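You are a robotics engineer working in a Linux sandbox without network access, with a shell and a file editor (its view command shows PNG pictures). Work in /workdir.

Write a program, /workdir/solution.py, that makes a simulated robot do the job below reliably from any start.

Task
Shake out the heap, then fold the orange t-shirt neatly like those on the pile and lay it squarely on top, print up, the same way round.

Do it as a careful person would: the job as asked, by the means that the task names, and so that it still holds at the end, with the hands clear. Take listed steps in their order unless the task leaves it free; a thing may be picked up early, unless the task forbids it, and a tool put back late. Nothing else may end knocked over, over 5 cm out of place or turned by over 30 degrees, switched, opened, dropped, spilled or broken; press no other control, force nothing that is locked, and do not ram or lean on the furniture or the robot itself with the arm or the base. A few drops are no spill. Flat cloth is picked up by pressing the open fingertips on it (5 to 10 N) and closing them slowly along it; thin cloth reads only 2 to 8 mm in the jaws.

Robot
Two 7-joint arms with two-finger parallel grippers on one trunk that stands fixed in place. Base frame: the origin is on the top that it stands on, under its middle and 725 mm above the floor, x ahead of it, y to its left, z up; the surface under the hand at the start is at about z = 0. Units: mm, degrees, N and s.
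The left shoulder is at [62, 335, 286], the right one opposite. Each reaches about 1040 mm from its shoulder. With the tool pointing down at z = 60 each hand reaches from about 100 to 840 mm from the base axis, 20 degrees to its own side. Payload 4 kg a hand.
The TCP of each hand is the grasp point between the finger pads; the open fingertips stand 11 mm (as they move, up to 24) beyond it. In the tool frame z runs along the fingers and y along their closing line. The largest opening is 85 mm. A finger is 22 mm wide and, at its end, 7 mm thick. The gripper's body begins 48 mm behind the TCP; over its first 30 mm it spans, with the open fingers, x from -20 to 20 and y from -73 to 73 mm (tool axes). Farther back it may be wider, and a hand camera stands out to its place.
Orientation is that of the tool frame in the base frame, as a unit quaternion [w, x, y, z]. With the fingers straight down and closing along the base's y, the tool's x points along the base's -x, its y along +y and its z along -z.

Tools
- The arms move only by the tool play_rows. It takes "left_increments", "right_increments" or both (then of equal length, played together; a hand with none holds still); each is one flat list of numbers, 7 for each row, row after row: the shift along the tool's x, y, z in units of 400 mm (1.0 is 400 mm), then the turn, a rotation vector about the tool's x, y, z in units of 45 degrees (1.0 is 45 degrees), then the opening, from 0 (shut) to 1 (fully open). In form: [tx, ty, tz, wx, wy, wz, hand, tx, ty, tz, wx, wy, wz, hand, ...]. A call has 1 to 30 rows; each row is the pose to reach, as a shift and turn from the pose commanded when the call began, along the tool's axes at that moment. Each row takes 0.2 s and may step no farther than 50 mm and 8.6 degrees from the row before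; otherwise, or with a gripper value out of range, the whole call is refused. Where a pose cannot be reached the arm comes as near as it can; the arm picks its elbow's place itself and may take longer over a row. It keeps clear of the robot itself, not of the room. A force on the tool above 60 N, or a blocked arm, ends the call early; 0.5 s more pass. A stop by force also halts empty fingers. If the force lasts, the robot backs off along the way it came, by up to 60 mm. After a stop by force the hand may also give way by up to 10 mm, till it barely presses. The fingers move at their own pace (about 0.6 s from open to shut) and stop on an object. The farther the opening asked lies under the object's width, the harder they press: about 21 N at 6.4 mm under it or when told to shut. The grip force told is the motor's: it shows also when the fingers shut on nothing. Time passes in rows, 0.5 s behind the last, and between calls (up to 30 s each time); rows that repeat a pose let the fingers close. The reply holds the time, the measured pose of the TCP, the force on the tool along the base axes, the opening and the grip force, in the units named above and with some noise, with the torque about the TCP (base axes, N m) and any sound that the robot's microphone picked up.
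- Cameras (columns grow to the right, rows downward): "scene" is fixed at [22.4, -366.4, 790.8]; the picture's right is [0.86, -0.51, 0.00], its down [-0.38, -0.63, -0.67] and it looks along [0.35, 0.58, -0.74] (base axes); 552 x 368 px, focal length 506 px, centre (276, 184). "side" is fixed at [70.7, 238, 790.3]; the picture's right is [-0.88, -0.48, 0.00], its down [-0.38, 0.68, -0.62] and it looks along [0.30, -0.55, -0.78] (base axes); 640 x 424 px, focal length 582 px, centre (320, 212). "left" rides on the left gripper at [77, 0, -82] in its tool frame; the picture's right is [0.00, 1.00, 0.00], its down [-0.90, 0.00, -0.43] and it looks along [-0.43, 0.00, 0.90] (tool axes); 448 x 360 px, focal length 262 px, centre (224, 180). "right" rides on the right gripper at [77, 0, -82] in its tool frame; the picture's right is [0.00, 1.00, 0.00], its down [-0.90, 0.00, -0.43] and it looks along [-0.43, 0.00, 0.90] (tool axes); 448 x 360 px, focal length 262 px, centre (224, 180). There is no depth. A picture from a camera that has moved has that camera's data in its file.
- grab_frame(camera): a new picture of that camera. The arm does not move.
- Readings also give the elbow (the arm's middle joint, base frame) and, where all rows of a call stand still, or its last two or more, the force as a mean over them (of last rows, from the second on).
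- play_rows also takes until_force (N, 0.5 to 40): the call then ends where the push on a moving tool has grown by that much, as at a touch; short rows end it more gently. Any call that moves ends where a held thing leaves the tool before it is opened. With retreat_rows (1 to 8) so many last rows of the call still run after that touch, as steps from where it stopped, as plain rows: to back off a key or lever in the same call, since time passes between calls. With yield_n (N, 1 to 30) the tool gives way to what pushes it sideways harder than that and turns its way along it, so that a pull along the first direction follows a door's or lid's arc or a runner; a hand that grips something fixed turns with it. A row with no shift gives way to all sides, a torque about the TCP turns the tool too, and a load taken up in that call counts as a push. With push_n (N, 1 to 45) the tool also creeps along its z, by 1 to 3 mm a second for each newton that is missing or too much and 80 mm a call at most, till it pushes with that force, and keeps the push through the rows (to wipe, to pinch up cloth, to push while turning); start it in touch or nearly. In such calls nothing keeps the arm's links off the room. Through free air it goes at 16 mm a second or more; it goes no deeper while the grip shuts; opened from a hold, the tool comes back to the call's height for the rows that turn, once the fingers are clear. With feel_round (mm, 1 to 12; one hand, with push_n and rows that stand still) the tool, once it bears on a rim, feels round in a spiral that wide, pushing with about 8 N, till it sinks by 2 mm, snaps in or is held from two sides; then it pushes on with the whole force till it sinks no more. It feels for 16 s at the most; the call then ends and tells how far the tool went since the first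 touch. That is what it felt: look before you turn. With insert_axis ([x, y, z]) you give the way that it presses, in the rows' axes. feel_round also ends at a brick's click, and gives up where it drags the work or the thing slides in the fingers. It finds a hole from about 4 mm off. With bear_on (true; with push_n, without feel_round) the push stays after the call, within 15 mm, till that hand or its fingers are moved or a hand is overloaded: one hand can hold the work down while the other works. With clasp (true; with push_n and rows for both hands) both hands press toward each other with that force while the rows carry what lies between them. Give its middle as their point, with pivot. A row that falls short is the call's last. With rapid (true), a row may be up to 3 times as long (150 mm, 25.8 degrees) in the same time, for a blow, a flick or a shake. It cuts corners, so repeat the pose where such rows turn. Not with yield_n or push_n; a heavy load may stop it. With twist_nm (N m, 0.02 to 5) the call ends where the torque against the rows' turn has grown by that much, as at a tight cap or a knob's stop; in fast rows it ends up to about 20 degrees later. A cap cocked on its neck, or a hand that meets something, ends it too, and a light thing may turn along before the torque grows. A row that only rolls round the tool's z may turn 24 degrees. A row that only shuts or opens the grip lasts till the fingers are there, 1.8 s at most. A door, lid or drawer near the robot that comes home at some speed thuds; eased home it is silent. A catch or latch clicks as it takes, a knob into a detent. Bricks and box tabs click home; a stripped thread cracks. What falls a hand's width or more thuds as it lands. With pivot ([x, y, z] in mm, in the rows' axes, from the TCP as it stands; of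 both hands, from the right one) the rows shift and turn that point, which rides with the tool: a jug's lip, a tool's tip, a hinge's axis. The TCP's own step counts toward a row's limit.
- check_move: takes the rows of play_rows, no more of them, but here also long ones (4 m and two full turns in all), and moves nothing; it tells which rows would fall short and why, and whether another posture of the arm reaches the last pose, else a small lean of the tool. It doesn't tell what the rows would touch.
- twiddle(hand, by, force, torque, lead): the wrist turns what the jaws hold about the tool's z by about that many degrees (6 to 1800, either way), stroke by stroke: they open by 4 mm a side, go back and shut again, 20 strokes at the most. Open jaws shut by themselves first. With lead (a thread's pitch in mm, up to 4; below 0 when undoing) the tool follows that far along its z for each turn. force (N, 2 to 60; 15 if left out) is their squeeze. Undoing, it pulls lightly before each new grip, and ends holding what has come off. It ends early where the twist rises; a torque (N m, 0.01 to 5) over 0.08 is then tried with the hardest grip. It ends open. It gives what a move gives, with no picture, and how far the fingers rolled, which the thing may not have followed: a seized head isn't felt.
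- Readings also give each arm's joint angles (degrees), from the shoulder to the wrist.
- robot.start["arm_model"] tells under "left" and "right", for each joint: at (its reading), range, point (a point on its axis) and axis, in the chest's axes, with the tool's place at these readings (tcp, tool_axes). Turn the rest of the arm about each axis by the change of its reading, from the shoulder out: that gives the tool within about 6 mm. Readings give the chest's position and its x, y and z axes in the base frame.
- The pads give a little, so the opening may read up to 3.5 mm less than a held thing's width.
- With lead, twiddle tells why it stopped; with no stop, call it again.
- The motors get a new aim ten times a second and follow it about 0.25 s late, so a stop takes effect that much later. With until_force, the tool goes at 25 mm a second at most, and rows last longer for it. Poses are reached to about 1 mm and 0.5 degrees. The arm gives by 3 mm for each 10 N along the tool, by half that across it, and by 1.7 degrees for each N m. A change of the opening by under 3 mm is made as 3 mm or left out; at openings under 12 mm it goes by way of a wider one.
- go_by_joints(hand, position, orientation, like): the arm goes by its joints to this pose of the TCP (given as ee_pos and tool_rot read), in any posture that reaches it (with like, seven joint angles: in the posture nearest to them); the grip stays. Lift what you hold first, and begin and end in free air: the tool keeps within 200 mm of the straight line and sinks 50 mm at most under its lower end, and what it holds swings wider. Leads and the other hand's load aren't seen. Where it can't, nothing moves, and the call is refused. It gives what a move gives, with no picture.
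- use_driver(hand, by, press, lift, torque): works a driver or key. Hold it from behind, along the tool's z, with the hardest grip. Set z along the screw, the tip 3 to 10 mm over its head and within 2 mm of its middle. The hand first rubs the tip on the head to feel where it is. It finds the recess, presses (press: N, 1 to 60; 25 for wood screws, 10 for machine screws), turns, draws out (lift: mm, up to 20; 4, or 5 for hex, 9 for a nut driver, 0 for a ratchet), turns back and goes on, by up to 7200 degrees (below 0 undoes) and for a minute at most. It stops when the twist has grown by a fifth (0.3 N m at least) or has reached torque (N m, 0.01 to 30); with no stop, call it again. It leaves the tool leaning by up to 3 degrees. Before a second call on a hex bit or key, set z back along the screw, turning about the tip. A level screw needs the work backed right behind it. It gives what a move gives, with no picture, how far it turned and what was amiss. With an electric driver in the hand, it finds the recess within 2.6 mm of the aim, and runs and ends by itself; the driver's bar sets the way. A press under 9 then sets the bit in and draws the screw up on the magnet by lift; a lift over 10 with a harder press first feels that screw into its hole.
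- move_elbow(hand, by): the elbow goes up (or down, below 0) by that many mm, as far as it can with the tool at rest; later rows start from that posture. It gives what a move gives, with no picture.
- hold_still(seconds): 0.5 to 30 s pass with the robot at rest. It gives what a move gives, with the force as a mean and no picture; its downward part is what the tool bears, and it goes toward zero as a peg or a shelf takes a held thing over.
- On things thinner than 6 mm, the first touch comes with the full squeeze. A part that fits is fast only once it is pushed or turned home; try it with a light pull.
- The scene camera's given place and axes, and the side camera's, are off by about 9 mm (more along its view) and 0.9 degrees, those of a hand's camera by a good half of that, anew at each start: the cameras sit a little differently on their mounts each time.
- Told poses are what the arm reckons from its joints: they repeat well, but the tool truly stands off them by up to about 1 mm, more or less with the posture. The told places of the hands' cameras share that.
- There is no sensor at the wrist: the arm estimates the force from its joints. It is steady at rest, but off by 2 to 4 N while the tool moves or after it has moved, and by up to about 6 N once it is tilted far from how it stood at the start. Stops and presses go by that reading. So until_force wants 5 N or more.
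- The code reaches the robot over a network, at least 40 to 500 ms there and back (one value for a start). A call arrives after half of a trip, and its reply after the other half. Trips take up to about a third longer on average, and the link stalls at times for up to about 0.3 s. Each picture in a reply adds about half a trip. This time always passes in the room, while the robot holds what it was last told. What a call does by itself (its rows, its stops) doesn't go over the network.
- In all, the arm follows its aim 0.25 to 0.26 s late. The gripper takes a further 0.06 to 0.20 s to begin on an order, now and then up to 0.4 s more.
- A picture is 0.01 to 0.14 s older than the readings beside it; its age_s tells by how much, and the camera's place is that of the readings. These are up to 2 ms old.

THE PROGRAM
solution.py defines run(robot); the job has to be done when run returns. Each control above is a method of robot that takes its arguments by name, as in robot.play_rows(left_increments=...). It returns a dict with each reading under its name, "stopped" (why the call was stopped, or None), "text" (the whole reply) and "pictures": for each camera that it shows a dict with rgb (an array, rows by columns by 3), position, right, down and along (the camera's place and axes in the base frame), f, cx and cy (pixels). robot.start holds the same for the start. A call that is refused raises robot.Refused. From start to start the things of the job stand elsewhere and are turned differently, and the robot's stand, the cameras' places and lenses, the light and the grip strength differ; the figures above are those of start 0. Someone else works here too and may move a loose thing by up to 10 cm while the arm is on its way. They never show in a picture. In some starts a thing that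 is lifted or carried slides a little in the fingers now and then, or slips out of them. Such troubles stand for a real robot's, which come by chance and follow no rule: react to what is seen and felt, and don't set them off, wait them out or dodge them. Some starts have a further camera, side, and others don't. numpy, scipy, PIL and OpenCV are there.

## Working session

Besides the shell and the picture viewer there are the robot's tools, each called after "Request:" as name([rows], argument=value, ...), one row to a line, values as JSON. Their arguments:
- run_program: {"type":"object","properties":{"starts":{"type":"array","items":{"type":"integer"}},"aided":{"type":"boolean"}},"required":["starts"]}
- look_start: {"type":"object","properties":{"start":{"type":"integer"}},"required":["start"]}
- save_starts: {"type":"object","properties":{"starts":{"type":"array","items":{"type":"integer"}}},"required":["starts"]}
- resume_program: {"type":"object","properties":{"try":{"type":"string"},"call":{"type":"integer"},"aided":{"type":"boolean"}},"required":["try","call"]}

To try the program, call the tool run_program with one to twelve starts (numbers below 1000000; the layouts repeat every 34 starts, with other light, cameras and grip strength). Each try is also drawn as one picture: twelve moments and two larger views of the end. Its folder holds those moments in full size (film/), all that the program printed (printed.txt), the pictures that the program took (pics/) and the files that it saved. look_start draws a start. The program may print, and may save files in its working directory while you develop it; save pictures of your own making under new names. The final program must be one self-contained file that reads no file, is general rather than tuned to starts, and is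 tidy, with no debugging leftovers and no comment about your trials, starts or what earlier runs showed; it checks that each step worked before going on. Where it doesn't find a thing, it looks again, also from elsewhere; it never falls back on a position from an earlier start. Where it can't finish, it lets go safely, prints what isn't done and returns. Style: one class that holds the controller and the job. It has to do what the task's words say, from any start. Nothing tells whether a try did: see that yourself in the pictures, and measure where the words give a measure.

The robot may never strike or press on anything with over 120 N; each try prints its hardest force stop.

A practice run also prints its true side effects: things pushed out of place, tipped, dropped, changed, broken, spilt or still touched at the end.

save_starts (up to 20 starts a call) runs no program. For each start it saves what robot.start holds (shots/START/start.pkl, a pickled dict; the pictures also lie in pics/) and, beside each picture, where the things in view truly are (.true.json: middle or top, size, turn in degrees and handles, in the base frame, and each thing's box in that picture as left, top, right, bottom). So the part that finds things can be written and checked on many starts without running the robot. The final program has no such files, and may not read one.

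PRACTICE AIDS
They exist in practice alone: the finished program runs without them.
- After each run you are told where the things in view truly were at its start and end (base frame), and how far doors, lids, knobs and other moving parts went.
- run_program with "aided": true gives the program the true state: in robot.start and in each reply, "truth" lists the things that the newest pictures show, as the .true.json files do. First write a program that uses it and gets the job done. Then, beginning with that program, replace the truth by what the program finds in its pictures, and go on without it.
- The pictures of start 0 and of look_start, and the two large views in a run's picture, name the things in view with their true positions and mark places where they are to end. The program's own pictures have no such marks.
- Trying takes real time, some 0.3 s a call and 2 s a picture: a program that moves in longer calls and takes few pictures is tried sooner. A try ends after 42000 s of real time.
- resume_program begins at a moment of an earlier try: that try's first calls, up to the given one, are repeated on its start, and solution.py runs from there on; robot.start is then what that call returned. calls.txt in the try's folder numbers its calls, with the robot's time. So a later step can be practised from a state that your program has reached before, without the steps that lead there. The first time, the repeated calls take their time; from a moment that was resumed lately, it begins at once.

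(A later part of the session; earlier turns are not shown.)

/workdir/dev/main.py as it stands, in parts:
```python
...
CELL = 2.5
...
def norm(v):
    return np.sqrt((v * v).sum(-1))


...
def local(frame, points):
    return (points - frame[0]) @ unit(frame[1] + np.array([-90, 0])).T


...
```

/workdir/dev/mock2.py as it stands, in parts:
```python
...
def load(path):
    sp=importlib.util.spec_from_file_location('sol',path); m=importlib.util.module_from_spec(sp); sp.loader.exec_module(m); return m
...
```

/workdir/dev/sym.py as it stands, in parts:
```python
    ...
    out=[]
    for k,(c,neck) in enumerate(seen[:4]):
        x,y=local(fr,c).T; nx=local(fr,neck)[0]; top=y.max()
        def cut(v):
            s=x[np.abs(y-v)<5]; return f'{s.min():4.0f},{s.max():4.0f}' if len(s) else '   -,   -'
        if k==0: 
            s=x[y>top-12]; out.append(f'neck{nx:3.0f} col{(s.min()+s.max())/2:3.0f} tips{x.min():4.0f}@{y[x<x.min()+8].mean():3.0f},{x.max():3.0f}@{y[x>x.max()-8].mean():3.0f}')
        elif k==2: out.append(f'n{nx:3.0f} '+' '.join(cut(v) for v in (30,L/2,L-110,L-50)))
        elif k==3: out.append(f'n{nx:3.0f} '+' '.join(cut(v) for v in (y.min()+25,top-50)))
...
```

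View /tmp/a.png

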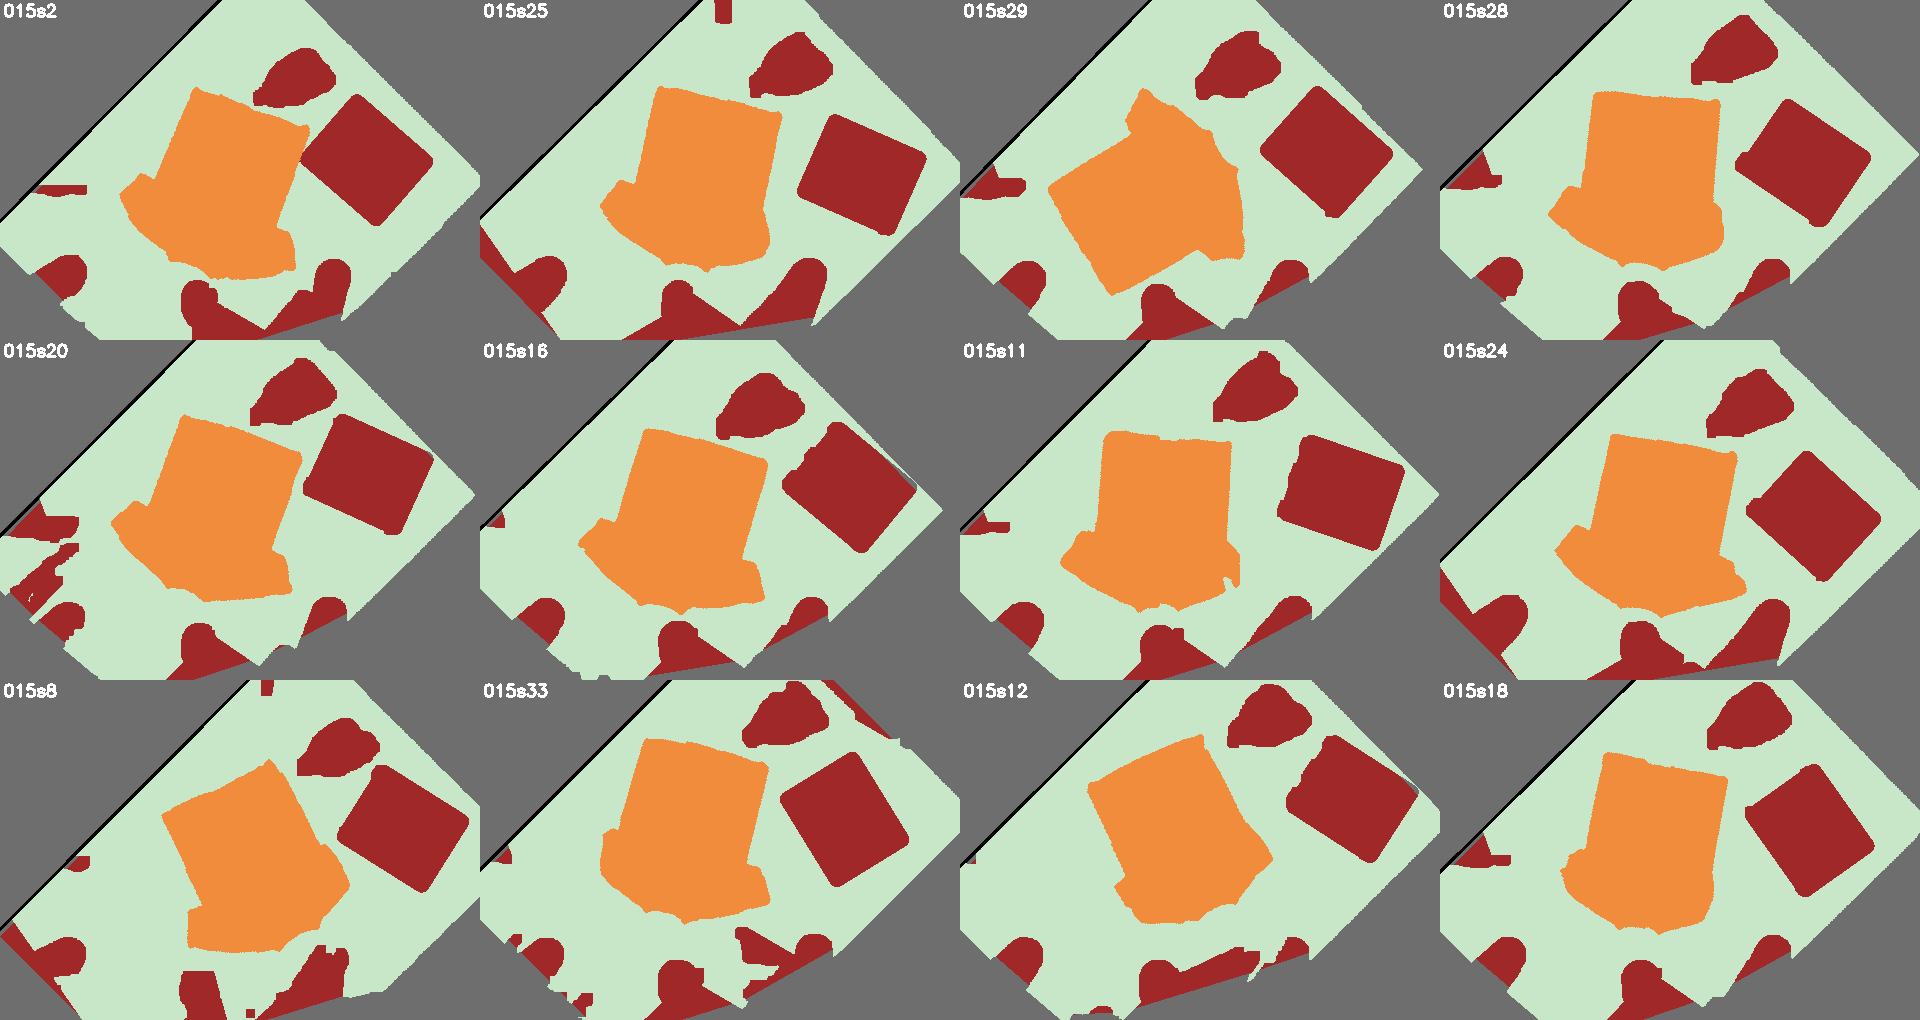

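```bash
cd /workdir; cat > /tmp/mv.py <<'E'
import pickle,glob,numpy as np
for d in sorted(glob.glob('runs/01[235]_start*')):
    calls=pickle.load(open(d+'/calls.pkl','rb')); last={}; out=[]; first=[r['time'] for n,k,r in calls if 'push_n' in k][:1]
    for i,(n,k,r) in enumerate(calls):
        for t in r.get('truth') or []:
            nm=t['name']
            if nm=='orange t-shirt' and first and r['time']>=first[0]: continue
            if nm.startswith('folded') and t['centre'][2]<28 or 'board' in nm: continue
            c=np.array(t['centre'][:2])
            if nm in last and np.linalg.norm(c-last[nm][0])>6: out.append(f"{nm[:8]} {last[nm][1]:.0f}-{r['time']:.0f}s {(c-last[nm][0]).round()}")
            last[nm]=(c,r['time'])
    if out: print(d[5:],'first pinch',first,out)
E
python3 /tmp/mv.py
```

```text
012_start10 first pinch [76.3] ['checked  146-149s [-9.  1.]', 'checked  166-168s [-8.  3.]', 'checked  188-190s [-9.  1.]', 'checked  418-420s [-13.   5.]']
013_start17 first pinch [61.5] ['folded o 388-391s [-2.  9.]']
015_start2 first pinch [70.1] ['folded o 195-198s [ 7. 22.]', 'checked  272-274s [-12.   4.]', 'checked  274-279s [-283.   91.]', 'checked  369-375s [ 224. -173.]', 'checked  375-377s [-61. -54.]']
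015_start24 first pinch [62.7] ['checked  224-227s [-10.   6.]']
015_start25 first pinch [76.4] ['checked  248-251s [-17.   6.]', 'checked  251-254s [-74.  31.]', 'checked  285-288s [-13.  11.]', 'checked  288-291s [-74.  36.]', 'checked  352-356s [-19.  10.]', 'checked  356-363s [  40. -198.]', 'checked  363-366s [ -41. -105.]']
```

```bash
cd /workdir; python3 - <<'E'
import re
s=open('dev/sym.py').read()
s=s.replace("        elif k==2: out","        elif k==1: out.append(f'n{nx:3.0f} '+' '.join(cut(v) for v in (30,L/2,L-110,L-50)))\n        elif k==2: out").replace("out.append(f'neck{nx:3.0f} col{(s.min()+s.max())/2:3.0f} tips{x.min():4.0f}@{y[x<x.min()+8].mean():3.0f},{x.max():3.0f}@{y[x>x.max()-8].mean():3.0f}')","out.append(f'n{nx:3.0f} '+cut(30)+' '+cut(L/2))").replace("seen[:4]","seen[:3]")
open('dev/sym.py','w').write(s)
E
python3 dev/sym.py 015;  python3 dev/sym.py 013
```

```text
 11 n-22 -155, 166 -168, 158 | n-16  -82, 166  -80, 160  -80, 232  -77, 178 | n-22  -89,  77  -84,  80  -88,  79  -85,  79
 12 n -2 -158, 158 -162, 162 | n -0  -77, 158  -84, 163  -79, 195  -80, 175 | n -1  -87,  77  -87,  87  -84,  85  -82,  90
 16 n-15 -162, 164 -167, 160 | n-14  -85, 163  -89, 162  -86, 230  -76, 168 | n-18  -89,  76  -91,  80  -97,  79  -87,  79
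 18 n-23 -156, 162 -166, 156 | n-21  -76, 164  -89, 158  -91, 203  -91, 168 | n-27  -82,  73  -91,  83  -98,  82 -101,  85
  2 n 15 -162, 152 -156, 168 | n  3  -84, 147  -85, 157  -82, 225  -89, 164 | n  2  -87,  88  -93,  79  -91,  77  -96,  72
 20 n 12 -166, 157 -157, 167 | n 17  -73, 159  -76, 170  -72, 247  -68, 163 | n 17  -84,  72  -77,  83  -81,  81  -69,  85
 24 n  1 -161, 160 -162, 164 | n  5  -91, 161  -87, 167  -80, 243  -74, 182 | n -8  -96,  92  -95,  86  -95,  81  -87,  77
 25 n-12 -160, 162 -164, 161 | n-10  -89, 164  -93, 161  -89, 236  -89, 180 | n-16  -95,  87  -98,  82  -98,  80  -98,  77
 28 n  6 -164, 156 -159, 170 | n  9  -79, 154  -83, 172  -84, 247  -84, 164 | n  5  -86,  77  -88,  77  -94,  74  -92,  73
 29 n-14 -161, 161 -166, 163 | n-16  -86, 159  -90, 163  -87, 238  -86, 161 | n-22  -86,  90  -95,  84  -99,  80  -99,  79
 33 n 15 -167, 156 -158, 173 | n 19  -80, 158  -83, 175  -82, 203  -83, 161 | n 16  -89,  82  -94,  81  -91,  85  -91,  87
  8 n-17 -158, 161 -165, 164 | n -8  -82, 152  -89, 159  -89, 235  -81, 153 | n-10  -87,  75  -99,  80 -101,  76  -92,  78
 10 n 15 -166, 157 -160, 171 | n 20  -83, 159  -92, 172  -95, 235  -96, 164 | n 12  -85,  70 -104,  88 -108,  85 -107,  88
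 12 n  4 -160, 162 -158, 160 | n  7  -92, 163  -90, 162  -90, 176  -86, 158 | n  7  -91, 166  -89, 163  -88, 170  -86, 160
 13 n 18 -153, 152 -159, 171 | n 23  -93, 151  -95, 167  -91, 245  -87, 150 | n 18  -92,  90  -91, 101  -85, 101  -82, 102
 17 n-24 -156, 168 -171, 158 | n-21  -66, 175  -95, 163  -97, 182  -95, 180 | n-25  -64,  90  -99,  89 -102,  86 -104,  86
 26 n  1 -161, 159 -159, 164 | n  9  -93, 159 -100, 165 -100, 248  -96, 164 | n  1  -94,  92 -104,  97 -107,  95 -105,  96
 27 n 26 -172, 154 -157, 173 | n 35  -94, 154  -90, 174  -84, 240  -82, 157 | n 34 -104,  87 -100,  96  -94,  99  -89, 102
 30 n -7 -161, 160 -163, 161 | n -3  -98, 160  -94, 162  -92, 193  -89, 171 | n -6 -106,  91 -102,  95 -104,  95 -101,  94
 31 n-18 -158, 164 -167, 161 | n-18 -167, 157 -170, 156 -248, 231 -171, 162 | n-14  -95, 159  -98, 162  -97, 235  -96, 164
  4 n -2 -160, 155 -162, 166 | n  1  -85, 154  -95, 167  -96, 246  -93, 169 | n -2  -84,  94  -99,  99 -101,  95  -99,  97
  6 n-26 -156, 166 -170, 159 | n-23  -90, 168  -96, 162  -96, 221  -97, 188 | n-33  -90,  86 -103,  88 -106,  86 -108,  87
  8 n  4 -163, 157 -159, 167 | n  9  -88, 162  -87, 169  -86, 249  -83, 166 | n 10  -90, 156  -88, 171  -88, 250  -84, 163
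```

```bash
cd /workdir; cat > /tmp/mv2.py <<'E'
import pickle,numpy as np,sys
sys.path.insert(0,'dev'); from main import *
np.set_printoptions(suppress=True,precision=0,linewidth=200)
calls=pickle.load(open('runs/015_start2/calls.pkl','rb'))
for i,(n,k,r) in enumerate(calls):
    if 176<r['time']<212:
        f=[t for t in r.get('truth') or [] if t['name'].startswith('folded') and t['centre'][2]>28]
        print(i,n,r['time'],np.array(r['right_ee_pos']),r['right_grip_width'],np.array(r['right_wrist_force']),f and (f[0]['centre'],f[0]['yaw']), local((np.array([342,-412]),48),np.array(r['right_ee_pos'][:2])))
E
python3 /tmp/mv2.py; grep -c . runs/015_start2/calls.txt; ls runs/015_start2/pics | sed -n 38,52p | tr '\n' ' '
```

```text
37 go_by_joints 176.4 [ 217. -217.  367.] 85.2 [-3. -2.  1.] ([342.0, -412.0, 37.0], -42.0) [-223.   61.]
38 play_rows 186.3 [ 217. -217.  366.] 85.2 [-2. -2.  1.] ([342.0, -412.0, 37.0], -42.0) [-223.   61.]
39 play_rows 189.4 [ 416. -275.  148.] 35.5 [0. 0. 1.] ([342.0, -412.0, 37.0], -42.0) [-37. 152.]
40 play_rows 192.0 [ 416. -275.  148.] 35.5 [ 0. -1.  1.] ([342.0, -412.0, 37.0], -42.0) [-37. 152.]
41 play_rows 193.1 [ 416. -275.   79.] 35.5 [ 0. -0.  0.] ([342.0, -412.0, 37.0], -42.0) [-36. 152.]
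42 play_rows 194.8 [ 411. -270.   34.] 35.5 [1. 0. 3.] ([342.0, -412.0, 37.0], -42.0) [-43. 152.]
43 play_rows 197.6 [ 416. -254.   29.] 2.0 [-1. -1.  8.] ([349.0, -390.0, 37.0], -41.0) [-51. 167.]
44 play_rows 199.3 [ 416. -254.   29.] 2.0 [-1. -1.  8.] ([349.0, -390.0, 37.0], -41.0) [-51. 167.]
45 play_rows 207.1 [ 416. -254.   29.] 2.0 [-1. -1.  8.] ([349.0, -390.0, 37.0], -41.0) [-51. 167.]
46 play_rows 211.2 [ 452. -127.   30.] 2.0 [-1. -1.  1.] ([349.0, -390.0, 37.0], -41.0) [-109.  285.]
150
061_right.png 062_left.json 062_left.png 072_left.json 072_left.png 073_right.json 073_right.png 079_right.json 079_right.png 080_left.json 080_left.png 096_left.json 096_left.png 097_right.json 097_right.png 
```

```bash
cd /workdir; for d in runs/01[235]_start*; do n=$(grep -c "] shake " $d/log.txt); [ $n -gt 1 ] && echo $d $n $(grep -o "area [0-9]*\|find_hem N\|lies_flat [TF]\|\] shake \|collar_shows" $d/log.txt | tr '\n' ' '); done; cat > /tmp/ob.py <<'E'
import sys,re,glob,json,numpy as np
sys.path.insert(0,'/workdir/dev')
from main import *
for d in sorted(glob.glob('runs/01[35]_start*')):
    out=[]; on=False
    for l in open(d+'/log.txt'):
        m=re.search(r'see_shirt #(\d+).*print (\w)',l)
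        if m and on:
            c=np.load(f'{d}/cloth{m[1]}.npy'); _,sz,_=cv2.minAreaRect(c); sz=np.sort(sz)+CELL
            if sz[0]<260: out.append(f'{sz[0]:.0f}x{sz[1]:.0f} {len(c)*CELL**2/sz.prod():.2f} {m[2]}')
        if 'lies_flat True' in l: on=True
    print(d[5:],out)
E
python3 /tmp/ob.py
```

```text
runs/012_start30 2 area 30 ] shake area 95 ] shake area 144 lies_flat T area 114 area 84 area 83 area 81 area 40
runs/013_start17 3 area 28 ] shake area 92 area 136 lies_flat F ] shake area 120 area 139 lies_flat F ] shake area 112 area 142 lies_flat T area 107 area 75 area 39
runs/013_start33 5 area 29 ] shake area 96 area 143 lies_flat F ] shake area 114 area 137 lies_flat F ] shake area 103 area 140 lies_flat F ] shake area 120 area 142 lies_flat F ] shake area 118
013_start10 ['201x448 0.87 F', '200x443 0.87 F', '200x443 0.87 F', '204x231 0.85 F']
013_start12 ['202x449 0.88 F', '217x240 0.85 F']
013_start13 ['204x445 0.88 F', '212x454 0.85 F', '207x232 0.86 F', '216x240 0.84 F']
013_start17 ['193x433 0.90 F', '198x223 0.88 F']
013_start26 ['207x439 0.91 F', '209x439 0.89 F', '210x222 0.88 T']
013_start27 ['203x456 0.90 F', '205x229 0.90 F']
013_start30 ['204x450 0.92 F', '202x445 0.93 F', '202x436 0.93 F', '210x224 0.90 T']
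013_start31 ['199x452 0.92 F', '206x225 0.92 F']
013_start33 []
013_start4 ['202x446 0.91 F', '208x222 0.90 F']
013_start6 ['199x448 0.91 F', '208x225 0.88 F']
013_start8 []
015_start11 ['175x456 0.88 F', '178x235 0.90 F']
015_start12 ['179x446 0.91 F', '184x233 0.88 F']
015_start16 ['180x449 0.90 F', '190x225 0.89 F']
015_start18 ['189x439 0.86 F', '189x227 0.88 F']
015_start2 ['179x474 0.88 F', '116x250 0.66 F', '117x254 0.68 F']
015_start20 ['169x451 0.89 F', '171x226 0.89 F']
015_start24 ['192x453 0.90 F', '192x350 0.88 F', '204x244 0.83 F']
015_start25 ['188x452 0.91 F', '194x349 0.85 F', '188x266 0.79 F']
015_start28 ['174x450 0.92 F', '176x229 0.91 F']
015_start29 ['185x446 0.93 F', '188x253 0.90 F']
015_start33 ['182x455 0.90 F', '184x235 0.90 F']
015_start8 ['183x444 0.90 F', '182x235 0.90 F']
```

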